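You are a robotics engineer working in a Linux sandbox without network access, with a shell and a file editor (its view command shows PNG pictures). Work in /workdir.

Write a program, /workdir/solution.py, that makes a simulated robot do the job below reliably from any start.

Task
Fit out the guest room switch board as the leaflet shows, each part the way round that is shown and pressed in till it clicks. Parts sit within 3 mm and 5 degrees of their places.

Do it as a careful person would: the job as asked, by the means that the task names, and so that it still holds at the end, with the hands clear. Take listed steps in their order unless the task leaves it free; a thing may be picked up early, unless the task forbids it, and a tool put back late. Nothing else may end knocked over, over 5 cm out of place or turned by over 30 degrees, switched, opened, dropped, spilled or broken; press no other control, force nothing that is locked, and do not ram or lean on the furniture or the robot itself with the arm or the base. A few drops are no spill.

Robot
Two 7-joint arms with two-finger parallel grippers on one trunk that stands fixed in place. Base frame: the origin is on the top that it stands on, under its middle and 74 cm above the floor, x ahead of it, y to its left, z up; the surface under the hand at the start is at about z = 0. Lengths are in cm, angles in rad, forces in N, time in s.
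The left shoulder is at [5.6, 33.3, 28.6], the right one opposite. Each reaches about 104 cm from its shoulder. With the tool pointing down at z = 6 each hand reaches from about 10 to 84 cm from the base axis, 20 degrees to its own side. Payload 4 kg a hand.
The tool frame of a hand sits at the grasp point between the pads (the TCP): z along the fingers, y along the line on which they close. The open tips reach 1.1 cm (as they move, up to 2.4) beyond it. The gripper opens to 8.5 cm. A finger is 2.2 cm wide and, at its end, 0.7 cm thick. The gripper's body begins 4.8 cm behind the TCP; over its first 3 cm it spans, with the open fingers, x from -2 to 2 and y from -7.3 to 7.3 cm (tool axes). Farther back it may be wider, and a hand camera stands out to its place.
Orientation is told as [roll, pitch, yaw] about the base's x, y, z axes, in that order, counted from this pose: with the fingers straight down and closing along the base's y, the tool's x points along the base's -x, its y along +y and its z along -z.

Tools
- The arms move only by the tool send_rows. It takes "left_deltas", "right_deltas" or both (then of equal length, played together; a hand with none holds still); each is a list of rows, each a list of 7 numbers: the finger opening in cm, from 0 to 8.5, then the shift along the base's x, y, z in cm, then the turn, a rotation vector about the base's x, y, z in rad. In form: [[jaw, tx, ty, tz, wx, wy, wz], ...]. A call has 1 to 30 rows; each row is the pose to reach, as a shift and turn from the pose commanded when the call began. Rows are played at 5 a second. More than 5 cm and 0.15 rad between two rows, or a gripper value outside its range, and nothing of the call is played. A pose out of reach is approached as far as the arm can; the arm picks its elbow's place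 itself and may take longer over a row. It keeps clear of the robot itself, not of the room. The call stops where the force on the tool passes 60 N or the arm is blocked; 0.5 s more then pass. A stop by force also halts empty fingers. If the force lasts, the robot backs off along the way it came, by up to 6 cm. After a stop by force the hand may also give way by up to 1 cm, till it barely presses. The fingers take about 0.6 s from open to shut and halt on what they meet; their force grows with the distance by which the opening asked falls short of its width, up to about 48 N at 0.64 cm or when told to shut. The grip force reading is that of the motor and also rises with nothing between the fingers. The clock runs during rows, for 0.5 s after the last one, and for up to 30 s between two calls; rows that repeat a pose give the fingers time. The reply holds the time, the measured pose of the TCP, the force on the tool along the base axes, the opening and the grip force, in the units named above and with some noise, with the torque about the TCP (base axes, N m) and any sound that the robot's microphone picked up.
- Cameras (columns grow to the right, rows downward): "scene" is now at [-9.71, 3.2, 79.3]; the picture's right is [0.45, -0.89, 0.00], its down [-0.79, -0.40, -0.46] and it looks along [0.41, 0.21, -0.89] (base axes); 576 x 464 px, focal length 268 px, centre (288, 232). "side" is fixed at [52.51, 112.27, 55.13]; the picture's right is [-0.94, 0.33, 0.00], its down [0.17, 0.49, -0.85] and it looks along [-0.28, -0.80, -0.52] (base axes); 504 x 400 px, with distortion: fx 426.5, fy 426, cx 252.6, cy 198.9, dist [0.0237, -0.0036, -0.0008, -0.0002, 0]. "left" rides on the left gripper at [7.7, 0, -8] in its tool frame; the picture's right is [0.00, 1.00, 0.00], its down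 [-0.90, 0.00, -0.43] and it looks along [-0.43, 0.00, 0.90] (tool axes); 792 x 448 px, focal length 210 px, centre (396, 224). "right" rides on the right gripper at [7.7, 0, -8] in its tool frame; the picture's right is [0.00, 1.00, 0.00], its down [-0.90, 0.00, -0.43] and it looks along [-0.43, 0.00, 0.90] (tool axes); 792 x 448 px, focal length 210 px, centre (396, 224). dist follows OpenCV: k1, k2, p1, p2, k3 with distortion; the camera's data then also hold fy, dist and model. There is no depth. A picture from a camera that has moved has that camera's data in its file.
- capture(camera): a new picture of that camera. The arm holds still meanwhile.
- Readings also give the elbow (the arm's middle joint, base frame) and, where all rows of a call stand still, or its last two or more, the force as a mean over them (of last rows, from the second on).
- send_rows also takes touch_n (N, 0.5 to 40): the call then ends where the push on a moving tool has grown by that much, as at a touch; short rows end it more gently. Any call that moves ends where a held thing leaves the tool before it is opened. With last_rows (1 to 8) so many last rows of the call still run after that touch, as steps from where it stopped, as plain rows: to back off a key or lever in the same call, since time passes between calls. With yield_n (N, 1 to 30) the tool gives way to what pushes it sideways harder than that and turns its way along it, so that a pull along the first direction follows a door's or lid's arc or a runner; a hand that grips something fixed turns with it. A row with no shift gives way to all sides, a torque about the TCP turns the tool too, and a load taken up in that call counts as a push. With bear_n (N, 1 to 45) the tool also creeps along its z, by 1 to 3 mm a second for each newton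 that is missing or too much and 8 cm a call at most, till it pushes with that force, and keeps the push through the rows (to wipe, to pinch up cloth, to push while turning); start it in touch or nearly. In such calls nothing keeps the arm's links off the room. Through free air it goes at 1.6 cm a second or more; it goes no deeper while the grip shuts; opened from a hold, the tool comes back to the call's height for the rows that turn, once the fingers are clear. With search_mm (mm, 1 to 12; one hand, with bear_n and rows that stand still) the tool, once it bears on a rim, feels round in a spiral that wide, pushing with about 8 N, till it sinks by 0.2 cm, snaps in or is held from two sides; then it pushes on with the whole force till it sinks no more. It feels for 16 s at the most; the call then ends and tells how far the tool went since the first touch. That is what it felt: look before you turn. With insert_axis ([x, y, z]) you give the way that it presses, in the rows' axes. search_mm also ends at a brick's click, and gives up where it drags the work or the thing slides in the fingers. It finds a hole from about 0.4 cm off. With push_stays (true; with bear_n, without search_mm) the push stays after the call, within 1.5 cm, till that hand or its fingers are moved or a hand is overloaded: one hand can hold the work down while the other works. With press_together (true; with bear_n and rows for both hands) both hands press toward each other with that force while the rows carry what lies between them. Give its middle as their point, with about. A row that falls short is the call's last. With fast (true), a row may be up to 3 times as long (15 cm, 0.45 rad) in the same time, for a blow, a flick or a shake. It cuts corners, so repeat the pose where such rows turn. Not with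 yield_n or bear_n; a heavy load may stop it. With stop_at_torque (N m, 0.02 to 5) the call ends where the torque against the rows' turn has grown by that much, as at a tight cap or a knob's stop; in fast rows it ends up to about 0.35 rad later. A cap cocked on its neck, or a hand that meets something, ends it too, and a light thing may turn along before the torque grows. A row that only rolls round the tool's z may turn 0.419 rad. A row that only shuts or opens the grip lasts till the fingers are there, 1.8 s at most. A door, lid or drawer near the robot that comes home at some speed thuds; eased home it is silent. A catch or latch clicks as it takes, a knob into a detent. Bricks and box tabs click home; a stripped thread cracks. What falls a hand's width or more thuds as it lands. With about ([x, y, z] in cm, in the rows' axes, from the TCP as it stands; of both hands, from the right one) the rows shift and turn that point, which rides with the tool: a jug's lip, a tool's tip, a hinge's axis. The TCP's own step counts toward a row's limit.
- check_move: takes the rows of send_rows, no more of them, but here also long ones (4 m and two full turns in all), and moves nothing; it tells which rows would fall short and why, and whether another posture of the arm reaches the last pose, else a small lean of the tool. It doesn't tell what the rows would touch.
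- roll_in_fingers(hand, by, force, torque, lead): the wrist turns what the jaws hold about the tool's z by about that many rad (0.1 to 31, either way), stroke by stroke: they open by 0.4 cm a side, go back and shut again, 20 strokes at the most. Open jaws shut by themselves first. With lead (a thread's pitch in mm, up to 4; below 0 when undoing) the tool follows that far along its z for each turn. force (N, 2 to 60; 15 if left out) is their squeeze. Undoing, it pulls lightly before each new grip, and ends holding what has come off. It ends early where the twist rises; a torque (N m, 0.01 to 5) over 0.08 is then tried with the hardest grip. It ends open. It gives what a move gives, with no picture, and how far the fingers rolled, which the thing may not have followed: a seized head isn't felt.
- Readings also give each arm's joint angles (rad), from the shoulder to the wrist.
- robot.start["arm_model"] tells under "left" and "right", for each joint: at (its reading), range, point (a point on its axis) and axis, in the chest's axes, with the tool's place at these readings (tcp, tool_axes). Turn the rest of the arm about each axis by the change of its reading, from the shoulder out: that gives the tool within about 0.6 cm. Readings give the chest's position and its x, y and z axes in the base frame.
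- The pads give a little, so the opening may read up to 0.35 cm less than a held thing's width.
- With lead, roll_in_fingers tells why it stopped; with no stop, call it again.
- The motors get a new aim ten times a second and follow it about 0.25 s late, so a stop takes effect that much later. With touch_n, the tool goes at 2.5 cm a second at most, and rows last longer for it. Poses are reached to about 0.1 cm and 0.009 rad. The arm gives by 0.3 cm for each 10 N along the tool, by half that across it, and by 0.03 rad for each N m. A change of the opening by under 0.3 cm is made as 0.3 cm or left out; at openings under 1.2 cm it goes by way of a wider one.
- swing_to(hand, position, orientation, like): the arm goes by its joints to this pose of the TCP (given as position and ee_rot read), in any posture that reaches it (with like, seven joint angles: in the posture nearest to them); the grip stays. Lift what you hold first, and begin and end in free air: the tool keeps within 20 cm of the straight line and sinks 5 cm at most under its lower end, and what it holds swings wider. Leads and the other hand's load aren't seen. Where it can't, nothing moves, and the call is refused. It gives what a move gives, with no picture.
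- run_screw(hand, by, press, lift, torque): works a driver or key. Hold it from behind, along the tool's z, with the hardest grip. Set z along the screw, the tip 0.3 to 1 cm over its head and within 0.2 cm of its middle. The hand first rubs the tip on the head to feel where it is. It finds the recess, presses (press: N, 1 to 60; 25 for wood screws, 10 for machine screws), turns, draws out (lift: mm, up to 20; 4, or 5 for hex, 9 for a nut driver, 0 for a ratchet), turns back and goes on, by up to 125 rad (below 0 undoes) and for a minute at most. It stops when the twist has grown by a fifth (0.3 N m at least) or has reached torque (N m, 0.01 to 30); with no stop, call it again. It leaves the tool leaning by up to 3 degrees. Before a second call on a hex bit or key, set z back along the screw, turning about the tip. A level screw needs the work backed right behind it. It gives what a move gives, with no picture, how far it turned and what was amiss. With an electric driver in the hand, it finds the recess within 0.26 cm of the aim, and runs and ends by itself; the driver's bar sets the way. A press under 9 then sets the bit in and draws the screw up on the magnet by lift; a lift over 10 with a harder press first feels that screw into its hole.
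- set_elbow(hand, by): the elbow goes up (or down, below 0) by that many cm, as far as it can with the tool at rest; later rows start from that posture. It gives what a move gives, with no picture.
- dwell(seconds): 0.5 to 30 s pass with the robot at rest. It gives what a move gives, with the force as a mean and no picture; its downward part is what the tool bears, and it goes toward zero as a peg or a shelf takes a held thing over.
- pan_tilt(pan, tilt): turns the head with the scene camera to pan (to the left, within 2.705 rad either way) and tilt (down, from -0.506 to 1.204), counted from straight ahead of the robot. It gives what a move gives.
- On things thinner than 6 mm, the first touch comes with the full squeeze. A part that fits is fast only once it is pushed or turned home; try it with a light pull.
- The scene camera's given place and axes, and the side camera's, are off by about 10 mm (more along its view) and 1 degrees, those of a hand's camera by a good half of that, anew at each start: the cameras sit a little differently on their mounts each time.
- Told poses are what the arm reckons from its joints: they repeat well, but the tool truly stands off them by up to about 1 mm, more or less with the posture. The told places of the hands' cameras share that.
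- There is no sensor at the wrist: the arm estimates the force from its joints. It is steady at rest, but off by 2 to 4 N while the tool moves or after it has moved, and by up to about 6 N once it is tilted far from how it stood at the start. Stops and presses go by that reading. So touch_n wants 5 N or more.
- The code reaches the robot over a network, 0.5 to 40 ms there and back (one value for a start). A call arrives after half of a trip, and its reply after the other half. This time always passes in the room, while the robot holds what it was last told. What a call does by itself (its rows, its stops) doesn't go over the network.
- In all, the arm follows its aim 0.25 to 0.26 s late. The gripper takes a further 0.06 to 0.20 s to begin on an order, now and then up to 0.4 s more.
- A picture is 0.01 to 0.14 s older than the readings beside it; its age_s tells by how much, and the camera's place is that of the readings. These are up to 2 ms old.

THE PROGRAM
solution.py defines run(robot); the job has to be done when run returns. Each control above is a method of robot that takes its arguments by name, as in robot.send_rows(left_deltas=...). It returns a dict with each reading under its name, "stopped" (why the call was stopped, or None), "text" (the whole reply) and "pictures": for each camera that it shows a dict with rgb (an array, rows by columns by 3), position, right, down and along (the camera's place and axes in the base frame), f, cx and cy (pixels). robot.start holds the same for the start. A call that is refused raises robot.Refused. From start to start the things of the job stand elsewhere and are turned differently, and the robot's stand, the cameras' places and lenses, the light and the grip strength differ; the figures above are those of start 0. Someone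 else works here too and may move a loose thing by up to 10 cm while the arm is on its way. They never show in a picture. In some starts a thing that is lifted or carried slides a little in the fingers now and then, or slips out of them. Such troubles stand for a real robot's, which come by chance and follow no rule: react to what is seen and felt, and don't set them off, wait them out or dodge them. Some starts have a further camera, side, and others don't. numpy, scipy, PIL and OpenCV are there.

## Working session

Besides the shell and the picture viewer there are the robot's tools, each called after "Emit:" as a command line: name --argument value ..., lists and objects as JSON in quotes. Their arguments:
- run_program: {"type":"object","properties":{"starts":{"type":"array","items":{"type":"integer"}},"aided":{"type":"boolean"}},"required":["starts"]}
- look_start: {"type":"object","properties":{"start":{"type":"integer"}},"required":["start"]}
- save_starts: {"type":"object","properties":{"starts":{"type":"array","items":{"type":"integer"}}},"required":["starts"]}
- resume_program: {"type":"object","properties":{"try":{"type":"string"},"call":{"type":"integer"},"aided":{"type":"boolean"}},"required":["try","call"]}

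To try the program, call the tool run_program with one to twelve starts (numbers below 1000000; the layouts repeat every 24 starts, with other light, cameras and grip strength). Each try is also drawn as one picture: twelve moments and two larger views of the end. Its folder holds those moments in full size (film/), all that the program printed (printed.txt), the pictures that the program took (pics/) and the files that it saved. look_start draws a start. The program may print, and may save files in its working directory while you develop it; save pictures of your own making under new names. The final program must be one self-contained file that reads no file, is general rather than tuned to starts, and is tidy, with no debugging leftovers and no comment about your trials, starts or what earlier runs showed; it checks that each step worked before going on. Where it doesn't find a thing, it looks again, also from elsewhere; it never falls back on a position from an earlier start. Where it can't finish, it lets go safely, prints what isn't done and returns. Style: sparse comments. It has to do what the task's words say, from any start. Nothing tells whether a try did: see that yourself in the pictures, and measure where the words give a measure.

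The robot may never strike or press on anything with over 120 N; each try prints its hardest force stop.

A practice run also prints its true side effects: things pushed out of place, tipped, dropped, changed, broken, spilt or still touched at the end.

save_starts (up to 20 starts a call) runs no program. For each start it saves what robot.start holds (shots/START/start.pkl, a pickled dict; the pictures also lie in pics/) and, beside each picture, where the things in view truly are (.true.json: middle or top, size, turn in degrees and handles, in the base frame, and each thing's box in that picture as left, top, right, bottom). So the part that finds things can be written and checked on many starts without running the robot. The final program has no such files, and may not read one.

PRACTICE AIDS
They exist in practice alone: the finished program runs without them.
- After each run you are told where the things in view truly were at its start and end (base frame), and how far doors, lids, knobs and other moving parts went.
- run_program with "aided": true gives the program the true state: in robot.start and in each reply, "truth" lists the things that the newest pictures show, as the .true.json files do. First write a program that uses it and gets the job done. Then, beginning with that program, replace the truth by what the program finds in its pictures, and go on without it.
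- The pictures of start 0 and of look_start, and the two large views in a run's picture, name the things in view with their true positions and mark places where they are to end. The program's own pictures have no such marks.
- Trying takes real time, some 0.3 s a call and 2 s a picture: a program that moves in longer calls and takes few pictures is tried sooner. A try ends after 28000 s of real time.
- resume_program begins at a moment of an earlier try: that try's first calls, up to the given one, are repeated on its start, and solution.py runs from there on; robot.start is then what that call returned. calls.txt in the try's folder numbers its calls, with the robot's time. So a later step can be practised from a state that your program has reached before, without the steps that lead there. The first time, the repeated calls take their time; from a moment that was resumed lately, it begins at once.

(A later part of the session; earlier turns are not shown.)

```bash
cd /workdir && wc -l src/*.py && cat mk.sh && ls runs | tail -20
```

```text
  143 src/a_geom.py
   61 src/b_kit.py
  195 src/c_view.py
  289 src/d_arm.py
  462 src/e_sight.py
  108 src/f_room.py
  216 src/g_plan.py
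  165 src/h_job.py
  331 src/i_fit.py
 1970 total
#!/bin/bash
cd /workdir; cat src/*.py "$@" dev_wrap.py > solution.py; python3 -m py_compile solution.py
016_start46
016_start53
017_start11
017_start13
017_start14
017_start16
017_start17
017_start18
017_start7
018_start19
018_start21
018_start23
018_start24
018_start25
019_start28
019_start30
019_start31
019_start32
019_start33
019_start35
```

```bash
cd /workdir && cat src/i_fit.py
```

```text
# ---------------------------------------------------------------- the job

# Heights over the seat: where a part meets the rim, may be pushed firmly, and stays by itself.
ENTRIES = {'carrier': (0.9, 0.7, 0.3), 'lens': (0.55, 0.35, 0.3), 'knob': (0.85, 0.55, 0.5),
           'frame': (1.0, 0.6, 0.6), **dict.fromkeys(MODULAR, (SHOULDER, 1.3, 1.2))}
PROBES = [(0, 0), (0.15, 0), (-0.15, 0), (0, 0.13), (0, -0.13), (0.3, 0), (-0.3, 0),
          *grid((0.17, -0.17), (0.13, -0.13))]
LIGHT, FIRM, HARD = 12, 38, 47


class Missing(Trouble):
    """A part is nowhere to be found."""


class Fitter(Bench):
    def __init__(self, robot):
        super().__init__(robot)
        self.steps = [(kind, pose([i * PITCH, row * ROW, -SHOULDER])) for kind, i, row in MODULES]
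        for kind, host, z in (('carrier', 'fuse holder', 1.9), ('lens', 'neon', 2.8), ('knob', 'regulator', 2.8)):
            self.steps.append((kind, shifted(dict(self.steps)[host], z * Z)))
        self.steps.append(('frame', np.eye(4)))
        self.planner, self.last_seen = None, {}

    @property
    def wanted(self):
        return Counter(kind for kind, _ in self.steps)

    def survey(self):
        self.find_board()
        self.find_leaflet(self.calibrate())
        self.planner = Planner(self.room, self.arms)
        views = self.sweep()
        self.find_leaflet(views)
        self.take_stock(views)
        LOG('stock', dict(self.wanted - self.room.stock()), dict(self.room.stock() - self.wanted))  #DEV

    def work(self):
        self.survey()
        while self.steps:
            kind, seat = self.steps[0]
            self.fit_one(kind, self.room.board @ seat)
            self.steps.pop(0)
            self.press_loosened()

    def fit_one(self, kind, seat):
        for _ in range(18):
            try:
                if self.attempt(kind, seat):
                    self.room.fitted.append(Part(kind, seat))
                    return
            except Missing:
                raise
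            except Trouble as trouble:
                print(f'{kind}: {trouble}')
                LOG('TROUBLE', kind, trouble)  #DEV
                self.let_go()
        raise Trouble(f'the {kind} could not be fitted')

    def attempt(self, kind, seat):
        """Take a part of this kind to its seat, or else a step nearer to it."""
        stock = self.room.stock()
        if not stock[kind] or kind in self.last_seen and kind in self.wanted - stock:
            self.search(kind)
        plan = self.choose(kind, seat)
        arm, part = plan.arm, plan.part
        LOG('PLAN', part.kind, arm.side, 'direct' if plan.direct else plan.goal[:2, 3], 'cost', plan.cost, 'at', part.middle, 'tilt', np.degrees(np.arccos(-np.clip([(part.T @ plan.hold)[2, 2], (plan.goal @ plan.hold)[2, 2]], -1, 1))).round(), 'jaw', plan.jaw)  #DEV
        if not self.approach(plan):
            return False
        self.grasp(plan)
        if not plan.direct:
            self.set_down(arm, plan.goal)
            return False
        clicks = self.rig.clicks
        self.insert(arm, plan.goal)
        height = self.inspect(arm, part)
        if height < np.inf and (self.rig.clicks == clicks or height > 0.35):
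            height = self.press(part)
        if self.rig.clicks > clicks and height <= 0.35:
            self.room.loose.remove(part)
            return True
        self.forget(part)
        raise Trouble('it did not click home')

    # Finding parts

    def take_stock(self, views, lost=None):
        before = list(self.room.loose)
        take_stock(views, self.room, self.wanted, lost)
        self.last_seen.update({p.kind: p.middle for p in before if p not in self.room.loose})
        for p in before: p in self.room.loose or LOG('  gone', p.kind, p.middle)  #DEV
        for p in self.room.loose: p in before or len(views) > 5 and not before or LOG('  new', p.kind, p.middle, p.T[2, :3], p.quality)  #DEV

    def forget(self, part):
        self.room.loose.remove(part)
        self.last_seen[part.kind] = part.middle

    def search(self, kind):
        """Look for a part where it was last seen, at doubtful things, on the board and then everywhere."""
        room, count = self.room, self.room.stock()[kind]
        doubtful = sorted((p for p in room.loose if p.kind in room.stock() - self.wanted), key=lambda p: p.quality)
        places = [self.last_seen.pop(kind)] if kind in self.last_seen else []
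        places += [p.middle for p in doubtful[:4]] + list(apply(room.board, [-6 * X, 6 * X]))
        nooks = [self.left.shoulder * [1, 1, 0] + 12 * bearing(angle) for angle in (-1.8, -0.6, 0.6, 1.8)] + [9 * X]
        for where in places + [1.0, -1.0] + nooks:
            LOG('search', kind, where)  #DEV
            if np.isscalar(where):
                self.take_stock(self.sweep(where), kind)
            else:
                room.loose = [p for p in room.loose if p not in doubtful or norm(p.middle - where) > 4]
                self.take_stock(self.look_round(where, 28 if kind == 'frame' else 20), kind)
            if room.stock()[kind] > count:
                return
        if not room.stock()[kind]:
            raise Missing(f'the {kind} is nowhere in sight')

    # Taking and leaving parts

    def choose(self, kind, seat):
        """A plan for a part of this kind, or for a neighbour that is in its way."""
        parts = [p for p in self.room.loose if p.kind == kind]
        plan = self.planner.plan([p for p in parts if p.raised], seat)
        plan = self.planner.plan(parts, seat) if plan is NO_PLAN else plan
        for other in sorted(self.room.loose, key=lambda p: norm(p.middle - parts[0].middle))[1:]:
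            if plan is NO_PLAN and box_distance(parts[0].middle, other.T, other.shape.corners) < 5:
                plan = self.planner.moving(other, self.room.board @ dict(self.steps).get(other.kind, seat))
        if plan is NO_PLAN:
            self.forget(parts[0])
            raise Trouble('there is no way to take hold of it')
        return plan

    def reach(self, arm, start, end, jaw=None):
        try:
            self.go(arm, start, jaw, [end])
        except OutOfReach:
            self.planner.failed.append((arm, end))
            raise

    def approach(self, plan):
        """Go near the part and see that it is still there, as it was taken to be."""
        arm, part, expected = plan.arm, plan.part, plan.part.T
        T = expected @ plan.hold
        self.reach(arm, way_in(T)[0], T, plan.jaw)
        view = arm.look()
        self.take_stock([view])
        if part not in self.room.loose:
            return False
        others = [p for p in self.room.loose if p is not part]
        if part.kind == 'frame':
            seen = Part(part.kind, part.T)
            seen.T, seen.quality = fit([view], part.shape, part.T, ON_TABLE, (6, 4, 3, 2, 1.5))
        else:
            patches = [Patch(view, part.middle, others, part.raised)]
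            seen = settle(*read_marks(settle(part.kind, part.T, patches), patches, self.wanted), patches)
            rival = None if part.raised else identify([view], part.middle, self.wanted, others, False)
            if rival and rival.gain > 1.25 * seen.gain and rival.quality > seen.quality - 0.1:
                seen = rival
        LOG('  hover', difference(seen.T, expected), 'q', seen.quality, seen.kind if seen.kind != part.kind else '')  #DEV
        if seen.quality < 0.38:
            self.planner.failed.append((arm, T))
            self.forget(part)
            return False
        if seen.kind != part.kind and not seen.may_be(part.kind):
            self.room.loose = others + [seen]
            return False
        part.T, part.quality = seen.T, seen.quality
        return norm(difference(part.T, expected) * [1, 1, 1, 3, 3, 3]) < 0.6

    def grasp(self, plan):
        arm, part = plan.arm, plan.part
        T = part.T @ plan.hold
        arm.follow(way_in(T)[1:], step=1, touch_n=LIGHT)
        if norm(difference(arm.tool, T)[:3]) > 0.3:
            self.planner.failed.append((arm, T))
            raise Trouble('the fingers met something on the way down')
        arm.send([T], 0, pressing=True)
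        if not (plan.width - 0.35 if plan.direct else 0.7) < arm.opening < plan.width + 0.35:
            LOG('  opening', arm.opening, plan.width)  #DEV
            self.planner.failed.append((arm, T))
            raise Trouble('the fingers did not close on it')
        view = arm.look()
        sideways = unit(np.cross(T[:3, 1], Z))
        nominal = view.tool @ inv(plan.hold)
        nominal = shifted(nominal, Z * (part.middle - apply(nominal, part.shape.middle))[2])
        seen, agreement = fit([view], part.shape, nominal, np.r_[sideways, 0, 0, 0][None])
        arm.take(part, view, inv(view.tool) @ (seen if agreement > 0.45 else nominal))
        LOG('  grasped', 'op', arm.opening - plan.width, 'off', difference(arm.held, inv(plan.hold))[:3], 'ag', agreement)  #DEV
        self.room.loose.remove(part)
        arm.move([shifted(T, 2.5 * Z)], step=1)

    def set_down(self, arm, T):
        part, tool = arm.part, T @ inv(arm.as_taken[1])
        self.reach(arm, shifted(tool, 3 * Z), tool)
        self.push({arm: tool}, 1.2, lambda height: 5, 0.0)
        LOG('  set down', difference(arm.tool, tool)[:3])  #DEV
        part.T = T
        self.room.loose.append(part)
        arm.release(1.2)

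    def let_go(self):
        """Put back what a hand holds, note where it has lost something, and lift the hands clear."""
        for arm in self.arms:
            if arm.part and arm.opening > 0.4:
                with suppress(Trouble):
                    self.set_down(arm, arm.part.T)
                    continue
            if arm.part and arm.opening > 0.4:
                arm.follow([shifted(arm.goal, -arm.goal[2, 3] * Z)], step=1, touch_n=8)
            if arm.part:
                place = apply(arm.tool @ arm.held, arm.part.shape.middle)
                self.last_seen[arm.part.kind] = np.r_[place[:2], 2.5]
            if arm not in self.parked:
                arm.release(1.2 if arm.jaw == 0 else 0)

    # Pressing parts home

    def push(self, homes, start, limit, end=-0.8):
        """Go down in small steps till the click, or till the force passes limit(height over home)."""
        clicks = self.rig.clicks
        for arm, home in homes.items():
            arm.move([shifted(home, start * Z)], step=1)
        rest = {arm: arm.reading('ft_force') for arm in homes}
        for _ in range(24 * len(homes)):
            loads = {arm: arm.reading('ft_force') - rest[arm] for arm in homes}
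            arm = min(homes, key=lambda a: loads[a][2])
            astray = difference(arm.tool, homes[arm])[:3]
            force, height = loads[arm][2], astray[2]
            _S.setdefault('tr', []).append(f'{height:.2f}/{force:.0f}')  #DEV
            strained = force > limit(height) or arm.goal[2, 3] < arm.tool[2, 3] - 4.5
            if self.rig.clicks > clicks or strained or height < end + 0.03:
                break
            step = min(np.clip((limit(height) + 5 - force) / 35, 0.15, 0.45), height - end + 0.05)
            aside = 0.015 * (loads[arm] - loads[arm].clip(-3, 3)) - 0.6 * astray
            if arm.send([shifted(arm.goal, [*aside[:2], -step])], pressing=True)['stopped']:
                break
        height = max(arm.tool[2, 3] - home[2, 3] for arm, home in homes.items())
        LOG('  push', self.rig.clicks > clicks if end else 'down', *_S.pop('tr'), 'side', astray[:2], loads[arm][:2])  #DEV
        for arm in homes:
            arm.ease_off()
        return height

    def insert(self, arm, seat):
        """Feel the held part into its place, push it in and let go of it."""
        part, clicks, slides = arm.part, self.rig.clicks, []
        rim, entered, inside = ENTRIES[part.kind]
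        firm = LIGHT if part.kind == 'frame' else FIRM
        home = seat @ inv(arm.held)
        self.reach(arm, shifted(home, (rim + 1.7) * Z), home)
        for along, across in PROBES:
            if part.kind != 'frame':
                slides.append(arm.check_slide())
                if not -0.15 < slides[-1][0] < 0.75 or slides[-1][1] < slides[0][1] - 0.2:
                    raise Trouble('it has shifted too far in the fingers')
            home = seat @ inv(arm.held)
            home = shifted(home, along * unit(np.cross(home[:3, 1], Z)) + across * home[:3, 1])
            if part.kind == 'frame':
                self.shake_down(arm, home, seat)
            height = self.push({arm: home}, rim + 0.5, lambda h: LIGHT if h > entered else firm, -0.15)
            arm.check_grip()
            if self.rig.clicks > clicks or height < inside:
                part.T = seat
                self.room.loose.append(part)
                return arm.release(0.8)
            arm.move([shifted(home, (rim + 0.9) * Z)])
        self.planner.failed.append((arm, home))
        if part.kind in ROUND:
            upside_down = pose(2 * part.shape.middle, turn(np.pi * Y))
            part.T, arm.held = part.T @ upside_down, arm.held @ upside_down
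        raise Trouble('it does not go in')

    def shake_down(self, arm, home, seat):
        """Sway the frame a little, so that its sagging far end drops over the modules."""
        outward = unit((seat - home)[:3, 3] * [1, 1, 0])
        arm.move([nudged(home, np.r_[0.2 * outward + 1.2 * Z, yaw * Z]) for yaw in (0, 0.015, 0.015, -0.015, -0.015, 0)], step=0.7)

    def inspect(self, arm, part):
        """How far a part is seen to stand over its seat; infinite for a small one that has fallen off."""
        if part.kind == 'frame':
            return 0.0
        view = grade(arm.look(), self.room)
        T, agreement = fit([view], part.shape, part.T, ANY_WAY[2:3])
        gain, seen, _ = Patch(view, part.middle, [], True).gain(part.kind, T, cell=0.12)
        LOG('  seated', T[2, 3] - part.T[2, 3], agreement, gain[0] / max(seen, .1))  #DEV
        if part.kind not in MODULAR and agreement < 0.4 and gain[0] < 1.2 * seen:
            return np.inf
        return (T[2, 3] - part.T[2, 3]) * (agreement > 0.5)

    def press(self, part):
        """Press a part that is in its place with the finger tips: the frame with a hand at each end."""
        if part.kind == 'frame':
            ends = sorted(grid((-12.1, 12.1), (0,), (0.86,)), key=lambda end: -apply(part.T, end)[1])
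            jaw, limit = 0, 30
            homes = {arm: self.planner.pressing(arm, part, end, jaw, (-np.pi / 2, np.pi / 2))[1]
                     for arm, end in zip(self.arms, ends)}
        else:
            jaw, limit = 2.4 if part.kind in MODULAR else 0, HARD
            yaws = np.arange(0, 6, np.pi / 4 if part.kind in ROUND else np.pi)
            _, home, arm = min(((*self.planner.pressing(arm, part, grip_box(part.kind)[1] * Z, jaw, yaws), arm)
                                for arm in self.arms), key=lambda option: option[0])
            homes = {arm: home}
        if any(home is None for home in homes.values()):
            return np.inf
        for arm in sorted(homes, key=lambda a: a in self.parked):
            self.go(arm, shifted(homes[arm], 3 * Z), jaw, [homes[arm]], alone=len(homes) == 1)
        height = self.push(homes, 1.8, lambda h: LIGHT if h > min(0.9, ENTRIES[part.kind][1] + 0.2) else limit)
        for arm in homes:
            arm.release(0)
        return height

    def press_loosened(self):
        """Press home again what has been heard to pop out."""
        for part in self.room.fitted[::-1]:
            if self.rig.clicks - self.rig.pops < len(self.room.fitted):
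                with suppress(OutOfReach):
                    self.press(part)
        self.rig.pops = self.rig.clicks - len(self.room.fitted)


def run(robot):
    fitter = Fitter(robot)
    try:
        fitter.work()
    except Trouble as trouble:
        print(f'Stopped: {trouble}. Not fitted: {", ".join(kind for kind, _ in fitter.steps)}.')
        with suppress(Trouble):
            fitter.let_go()
    fitter.look_round(fitter.room.board[:3, 3])  #DEV
    for arm in fitter.arms if fitter.room else ():
        with suppress(Trouble):
            fitter.park(arm)
```

```bash
cd /workdir && cat src/a_geom.py src/b_kit.py src/c_view.py
```

```text
"""Fit out the guest room switch board as its leaflet shows. Lengths in cm, angles in rad."""
import itertools
from collections import Counter, namedtuple
from contextlib import suppress
from functools import lru_cache

import cv2
import numpy as np
from numpy.linalg import inv, norm
from scipy.optimize import least_squares
from scipy.spatial import ConvexHull
from scipy.spatial.transform import Rotation

X, Y, Z = np.eye(3)
RANDOM = np.random.default_rng(0)


# ---------------------------------------------------------------- poses

def turn(vector):
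    return cv2.Rodrigues(np.asarray(vector, float))[0]


def turn_vector(R):
    return Rotation.from_matrix(R[:3, :3]).as_rotvec()


def pose(place=(0, 0, 0), R=np.eye(3)):
    T = np.eye(4)
    T[:3, :3], T[:3, 3] = R[:3, :3], place
    return T


def shifted(T, by):
    return pose(T[:3, 3] + by, T)


def nudged(T, step):
    """T shifted by step[:3] and turned about its own origin by step[3:]."""
    return pose(T[:3, 3] + step[:3], turn(step[3:]) @ T[:3, :3])


def difference(A, B):
    return np.r_[A[:3, 3] - B[:3, 3], turn_vector(A[:3, :3] @ B[:3, :3].T)]


def apply(T, points):
    return np.asarray(points) @ T[:3, :3].T + T[:3, 3]


def unit(v):
    return v / np.maximum(norm(v, axis=-1, keepdims=True), 1e-9)


def wrap(angle):
    return (angle + np.pi) % (2 * np.pi) - np.pi


def heading(v):
    return np.arctan2(v[1], v[0])


def bearing(angle):
    return np.array([np.cos(angle), np.sin(angle), 0.0])


def grid(*axes):
    return np.array(list(itertools.product(*axes)), float)


# ---------------------------------------------------------------- shapes

def prism(outline, z0, z1, material, slope=0.0):
    outline = np.asarray(outline, float)
    foot = np.c_[outline, np.full(len(outline), z0)]
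    return foot, np.c_[outline, z1 + slope * outline[:, 1]], material


def box(width, length, z0, z1, material, x=0.0, y=0.0, slope=0.0):
    outline = np.array([[-1, -1], [1, -1], [1, 1], [-1, 1]]) * [width / 2, length / 2]
    return prism(outline + [x, y], z0, z1, material, slope)


def disc(radius, z0, z1, material, x=0.0, y=0.0):
    a = np.linspace(0, 2 * np.pi, 24 if radius > 0.6 else 12, endpoint=False)
    outline = np.c_[np.cos(a), np.sin(a)] * radius / np.sqrt(np.cos(a[1] / 2))
    return prism(outline + [x, y], z0, z1, material)


class Shape:
    """A union of convex prisms; holes and printed marks are very thin ones."""

    def __init__(self, *solids, spacing=0.22):
        self.hulls = [np.vstack(s[:2]) for s in solids]
        self.corners = np.vstack(self.hulls)
        self.low, self.high = self.corners.min(0), self.corners.max(0)
        self.middle = (self.low + self.high) / 2
        normals, offsets, self.first, self.material, edges = [], [], [], [], []
        for foot, top, material in solids:
            n = len(foot)
            sides = unit(np.cross(np.roll(foot, -1, 0) - foot, Z))
            up = unit(np.cross(top[1] - top[0], top[2] - top[1]))
            self.first.append(len(normals))
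            normals += [*sides, -Z, up]
            offsets += [*(sides * foot).sum(1), -foot[0, 2], up @ top[0]]
            self.material += [material] * (n + 2)
            for i in range(n):
                j = (i + 1) % n
                edges.append((top[i], top[j], up, sides[i], 0))
                if top[i, 2] - foot[i, 2] > 0.5 or foot[i, 2] < 0:
                    edges.append((foot[i], foot[j], -Z, sides[i], 0))
                if top[i, 2] - foot[i, 2] > 0.5:
                    edges.append((foot[i], top[i], sides[i - 1], sides[i], n > 4))
        self.normals, self.offsets = np.array(normals), np.array(offsets)
        self.owner = np.searchsorted(self.first, np.arange(len(normals)), 'right') - 1
        samples = []
        for a, b, left, right, smooth in edges:
            n = max(1, int(norm(b - a) / spacing))
            samples += [np.r_[a + (b - a) * t, unit(b - a), left, right, smooth]
                        for t in np.arange(1, n + 1) / (n + 1)]
        self.samples = np.array(samples)

    def cast(self, eye, rays):
        """Where along each ray the shape is first hit, and which face (-1: none)."""
        rate = (rays @ self.normals.T).astype(np.float32)
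        rate[np.abs(rate) < 1e-9] = 1e-9
        t = (self.offsets - self.normals @ eye).astype(np.float32) / rate
        entering = np.where(rate < 0, t, -np.inf)
        enter = np.maximum.reduceat(entering, self.first, axis=1)
        leave = np.minimum.reduceat(np.where(rate > 0, t, np.inf), self.first, axis=1)
        enter[(enter > leave) | (enter < 0)] = np.inf
        depth = enter.min(1)
        face = np.where(self.owner == enter.argmin(1)[:, None], entering, -np.inf).argmax(1)
        return depth, np.where(np.isfinite(depth), face, -1)

    def edges_seen(self, eye):
        """Points on the edges and outlines in sight of the eye, with their directions."""
        s = self.samples
        sight = unit(eye - s[:, :3])
        a, b = (s[:, 6:9] * sight).sum(1), (s[:, 9:12] * sight).sum(1)
        s = s[np.where(s[:, 12] > 0, a * b < 0, np.maximum(a, b) > 0)]
        s = s[self.cast(eye, s[:, :3] - eye)[0] > 0.997]
        return s[:, :3], s[:, 3:6]


# ---------------------------------------------------------------- the kit

PITCH, ROW, BOARD_TOP = 2.45, 3.6, 3.8
SHOULDER, FACE, INK = 1.8, 2.78, 0.004


def module(bays, material, *extras):
    wider = (bays - 1) * PITCH
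    return Shape(box(1.89 + wider, 3.58, 0.14, SHOULDER, 'black'),
                 box(2.33 + wider, 4.46, SHOULDER, FACE, material), *extras)


def paddle(material):
    return box(1.75, 3.36, FACE, 2.98, material, slope=0.065)


def spot(radius, x, y):
    return disc(radius, FACE, FACE + INK, 'ink', x, y)


def surround():
    corners = np.array([[-1, -1], [1, -1], [1, 1], [-1, 1], [-1, -1]]) / 2
    outer, inner = corners * [26.18, 14.95], corners * [22.13, 11.85]
    return Shape(*[prism([outer[i], outer[i + 1], inner[i + 1], inner[i]], 0, 0.86, 'wood')
                   for i in range(4)], spacing=0.5)


SHAPES = {
    'rocker': module(1, 'white', paddle('white'),
                     box(1.06, 0.43, 2.9, 2.98 + INK, 'red', y=1.12, slope=0.065)),
    'neon': module(1, 'white', disc(0.39, FACE, 3.33, 'amber')),
    'outlet': module(2, 'white', spot(0.37, 0, 1.12), spot(0.27, 0.96, -0.53),
                     spot(0.27, -0.96, -0.53)),
    'fuse holder': module(1, 'grey', box(1.04, 2.44, FACE, FACE + INK, 'black')),
    'regulator': module(2, 'white', disc(0.3, FACE, 3.62, 'metal'),
                        *[spot(0.09 + 0.024 * i, *1.78 * bearing(np.radians(210 - 40 * i))[:2])
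                          for i in range(7)]),
    'aerial': module(1, 'black', disc(0.48, FACE, 3.29, 'metal')),
    'chime': module(1, 'blue', paddle('blue')),
    'carrier': Shape(box(0.99, 2.38, 0, 0.9, 'brass'), box(1.45, 3.14, 0.9, 2.14, 'green')),
    'lens': Shape(disc(0.74, 0, 1.12, 'red')),
    'knob': Shape(disc(1.28, 0, 1.2, 'brown')),
    'frame': surround(),
}

# What goes where, in the order of the leaflet's steps: (kind, bays from the middle, row).
MODULES = [('rocker', i, 1) for i in range(4, -4, -1)] + [
    ('neon', -4, 1), ('outlet', 0.5, -1), ('outlet', 3.5, -1), ('fuse holder', -4, -1),
    ('regulator', -2.5, -1), ('aerial', 2, -1), ('chime', -1, -1)]
MODULAR = {kind for kind, _, _ in MODULES}
WIDE = ('outlet', 'regulator')
MARKED = ('rocker', 'chime') + WIDE
LOOKALIKES = (('rocker', 'neon'), WIDE)
ROUND = ('lens', 'knob')

# The board's origin is the middle of its top; its y points to the edge marked TOP.
BOARD = Shape(box(26.2, 15.0, -BOARD_TOP, 0, 'cream'),
              *[box(1.94 + PITCH * (kind in WIDE), 3.64, 0, INK, 'black', i * PITCH, row * ROW)
                for kind, i, row in MODULES], spacing=0.45)


# ---------------------------------------------------------------- pictures

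def tip_length(opening):
    """How far the finger tips reach beyond the TCP."""
    return 2.42 - 5.7 + np.sqrt(5.7 ** 2 - (opening / 2 - 0.6) ** 2)


def hand_blocks(opening):
    """The gripper as convex blocks (their corners, in tool axes)."""
    w, tip = opening / 2, tip_length(opening)
    finger = [grid((-1.1, 1.1), (w - 0.05, w + 0.7), (tip, tip - 3.8)),
              grid((-0.8, 0.8), (w + 0.6, w + 1.4), (tip - 0.5, tip - 4)),
              grid((-1.5, 1.5), (w + 0.1, w + 2.0), (tip - 3.7, tip - 5.5)),
              np.r_[grid((-1.5, 1.5), (w + 1.5, w + 3.4), (tip - 4.3, tip - 5.5)),
                    grid((-1.5, 1.5), (3, 7.3), (-9,))],
              np.r_[grid((-2, 2), (w + 0.1, w + 1.6), (tip - 5,)), grid((-2, 2), (0.6, 2.4), (-9,))]]
    return finger + [b * [1, -1, 1] for b in finger] + [grid((-3.8, 3.8), (-4, 4), (-5.5, -10))]


class View:
    """A picture and where it was taken from."""

    def __init__(self, picture, arm=None, links=()):
        self.rgb = cv2.GaussianBlur(np.asarray(picture['rgb'], np.float32), (0, 0), 0.65)
        axes = np.column_stack([picture['right'], picture['down'], picture['along']])
        self.told = pose(picture['position'], Rotation.from_matrix(axes).as_matrix())
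        self.f, self.centre = picture['f'], np.array([picture['cx'], picture['cy']]) - 0.5
        self.arm, self.links, self.opening = arm, links, arm and arm.opening
        self.place()

    def place(self):
        """Take the camera's pose from the arm's calibration as it now stands."""
        self.T = self.arm.camera_pose(self.told) if self.arm else self.told
        self.eye, self.inverse = self.T[:3, 3], inv(self.T)
        blocks = list(self.links)
        if self.arm:
            self.tool = self.T @ inv(CAMERA @ self.arm.mount)
            blocks += [apply(self.tool, b) for b in hand_blocks(self.opening)]
        self.blocked = self.cover(blocks, 2)

    def project(self, points):
        q = apply(self.inverse, points)
        return q[..., :2] / np.maximum(q[..., 2:], 0.05) * self.f + self.centre

    def rays(self, pixels):
        q = (np.asarray(pixels) - self.centre) / self.f
        return np.concatenate([q, np.ones(q.shape[:-1] + (1,))], -1) @ self.T[:3, :3].T

    def ground(self, pixels, z=0.0):
        rays = self.rays(pixels)
        return self.eye + rays * (z - self.eye[2]) / np.minimum(rays[..., 2:], -1e-3)

    def overlooks(self, point):
        """Whether the point is seen steeply enough to tell a part there."""
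        return norm(self.eye - point) < min(48, 1.65 * self.eye[2])

    def cover(self, blocks, grow=0):
        """The pixels that convex blocks take up."""
        mask = np.zeros(self.rgb.shape[:2], np.uint8)
        for corners in blocks:
            depth = apply(self.inverse, corners)[:, 2] - 1.0
            front = depth > 0
            if front.any():
                a, b = corners[front, None], corners[None, ~front]
                share = depth[front, None] / (depth[front, None] - depth[None, ~front])
                cuts = (a + (b - a) * share[..., None]).reshape(-1, 3)
                pixels = np.round(self.project(np.r_[corners[front], cuts])).astype(np.int32)
                cv2.fillConvexPoly(mask, cv2.convexHull(pixels), 1)
        return cv2.dilate(mask, np.ones((2 * grow + 1,) * 2, np.uint8)) > 0


def sample(image, pixels, outside=0):
    pixels = np.clip(pixels, -1e4, 1e4).astype(np.float32)
    return cv2.remap(np.asarray(image, np.float32), pixels[..., 0], pixels[..., 1],
                     cv2.INTER_LINEAR, borderValue=(outside,) * 4)


def match_plan(view, z, near, reach, half, pattern, yaws, cell=0.25, light=None):
    """Find a light and dark pattern in the level plane at z. Gives its score and pose."""
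    def lattice(hx, hy):
        x, y = np.meshgrid(np.arange(-hx, hx + 1e-6, cell), np.arange(-hy, hy + 1e-6, cell))
        return np.stack([x, y, 0 * x], -1)

    template = pattern(lattice(*half)).astype(np.float32)
    plane = lattice(half[0] + reach, half[1] + reach)
    light, best = view.rgb[..., 0] if light is None else light * 1.0, (-np.inf, None)
    level = float(np.median(light[~view.blocked]))
    light = np.where(view.blocked, level, light)
    for yaw in yaws:
        T = pose([near[0], near[1], z], turn(Z * yaw))
        seen = sample(light, view.project(apply(T, plane)), level)
        _, score, _, at = cv2.minMaxLoc(cv2.matchTemplate(seen, template, cv2.TM_CCOEFF_NORMED))
        if score > best[0]:
            best = score, T @ pose([at[0] * cell - reach, at[1] * cell - reach, 0])
    return best


def board_pattern(points):
    eye = Z * 1e3
    face = BOARD.cast(eye, points.reshape(-1, 3) - eye)[1].reshape(points.shape[:2])
    return np.where(face < 0, 0.45, BOARD.owner[face] == 0)


def frame_pattern(points):
    eye = Z * 1e3
    return SHAPES['frame'].cast(eye, points.reshape(-1, 3) - eye)[1].reshape(points.shape[:2]) >= 0


def leaflet_pattern(points):
    return (points[..., 0] > 0) & (np.abs(points[..., 1]) < 21)


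# ---------------------------------------------------------------- fitting edges

def find_edges(view, shape, T, reach, hidden=None):
    """Pair the shape's edges with the picture's: points, pixels, normals, weights."""
    eye = apply(inv(T), view.eye)
    points, along = shape.edges_seen(eye)
    pixels = view.project(apply(T, points))
    tangent = unit(view.project(apply(T, points + 0.01 * along)) - pixels)
    normal = tangent[:, ::-1] * [-1, 1]
    steps = np.arange(-reach - 1, reach + 1.01, 0.5)
    lines = pixels[:, None] + steps[:, None] * normal[:, None]
    blocked = view.blocked if hidden is None else view.blocked | hidden
    free = sample(blocked, lines, 1).max(1) < 0.1
    colour = sum(sample(view.rgb, lines + k * tangent[:, None]) for k in (-1, 0, 1)) / 3
    slope = colour[:, 2:] - colour[:, :-2]
    strength = norm(slope, axis=2)

    # An edge between two materials has to have their contrast, the right way round.
    sides = []
    for k in (-1.0, 1.0):
        face = shape.cast(eye, view.rays(pixels + k * normal) @ T[:3, :3])[1]
        sides.append(np.array([LIGHTNESS.get(m, np.nan) for m in shape.material] + [0])[face])
    rising = np.nan_to_num(sides[1] - sides[0])
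    strength[(slope.sum(2) * rising[:, None] < 0) & (np.abs(rising) > 1)[:, None]] *= 0.1

    before, peak, after = strength[:, :-2], strength[:, 1:-1], strength[:, 2:]
    merit = peak * ((peak >= before) & (peak > after)) / (1 + (steps[2:-2] / reach) ** 2)
    i, k = np.arange(len(points)), merit.argmax(1)
    a, b, c = before[i, k], peak[i, k], after[i, k]
    offset = steps[k + 2] + 0.25 * (a - c) / np.minimum(a - 2 * b + c, -1e-6)
    weight = np.clip((b - 4) / 16, 0, 1) * (merit[i, k] > 0)
    found = pixels + np.clip(offset, -reach, reach)[:, None] * normal
    return points[free], found[free], normal[free], weight[free]


LIGHTNESS = {'white': 1, 'cream': 1, 'grey': 0, 'black': -2, 'ink': -2}
ON_TABLE = np.eye(6)[[0, 1, 5]]
ANY_WAY = np.eye(6)


def fit(views, shape, T, freedom, reaches=(4, 3, 2, 1.5), hidden=None, doubt=(1.0, 0.5)):
    """Refine a pose along the given freedoms. Also gives the share of edges that agree."""
    hidden = hidden or [None] * len(views)
    prior = freedom / np.repeat(doubt, 3)
    moved, agreement = np.zeros(len(freedom)), 0.0
    for reach in reaches:
        pairs = [find_edges(v, shape, T, reach, h) for v, h in zip(views, hidden)]
        weight = np.concatenate([p[3] for p in pairs])
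        if weight.sum() < 5:
            return T, 0.0

        def misfit(T):
            return np.concatenate([((v.project(apply(T, points)) - found) * normal).sum(1)
                                   for v, (points, found, normal, _) in zip(views, pairs)])

        r = misfit(T)
        J = np.column_stack([(misfit(nudged(T, 1e-4 * f)) - r) / 1e-4 for f in freedom])
        x = np.zeros(len(freedom))
        for scale in np.geomspace(reach, max(0.35, reach / 5), 6):
            w = weight / (1 + ((r + J @ x) / scale) ** 2)
            stiff = prior @ prior.T
            x = -np.linalg.solve(J.T * w @ J + stiff, J.T * w @ r + stiff @ moved)
        T, moved = nudged(T, x @ freedom), moved + x
        agreement = np.mean((np.abs(r + J @ x) < 0.8) & (weight > 0.1))
    return T, agreement


def measure_slide(before, now, shape, held):
    """How far the edges of a held part have sunk between two pictures, and how well they match."""
    points, found, normal, weight = find_edges(before, shape, before.tool @ held, 2.5)
    depths = np.arange(-0.3, 1.0, 0.025)
    placed = apply(now.tool @ held, points)[:, None]
    pixels = found[:, None] + now.project(placed - depths[:, None] * Z) - now.project(placed)
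    weight = weight * (unit(pixels[:, -1] - pixels[:, 0]) * normal).sum(1) ** 2
    if weight.sum() < 2:
        return 0.0, 0.0
    across = normal[:, None] / 2
    strength = norm(sample(now.rgb, pixels + across) - sample(now.rgb, pixels - across), axis=2)
    match = weight @ (strength / (strength.max(1, keepdims=True) + 3)) / weight.sum()
    best = np.argmax(match - 0.1 * (np.abs(depths) > 0.06))
    return depths[best] * (abs(depths[best]) > 0.06), match[best]
```

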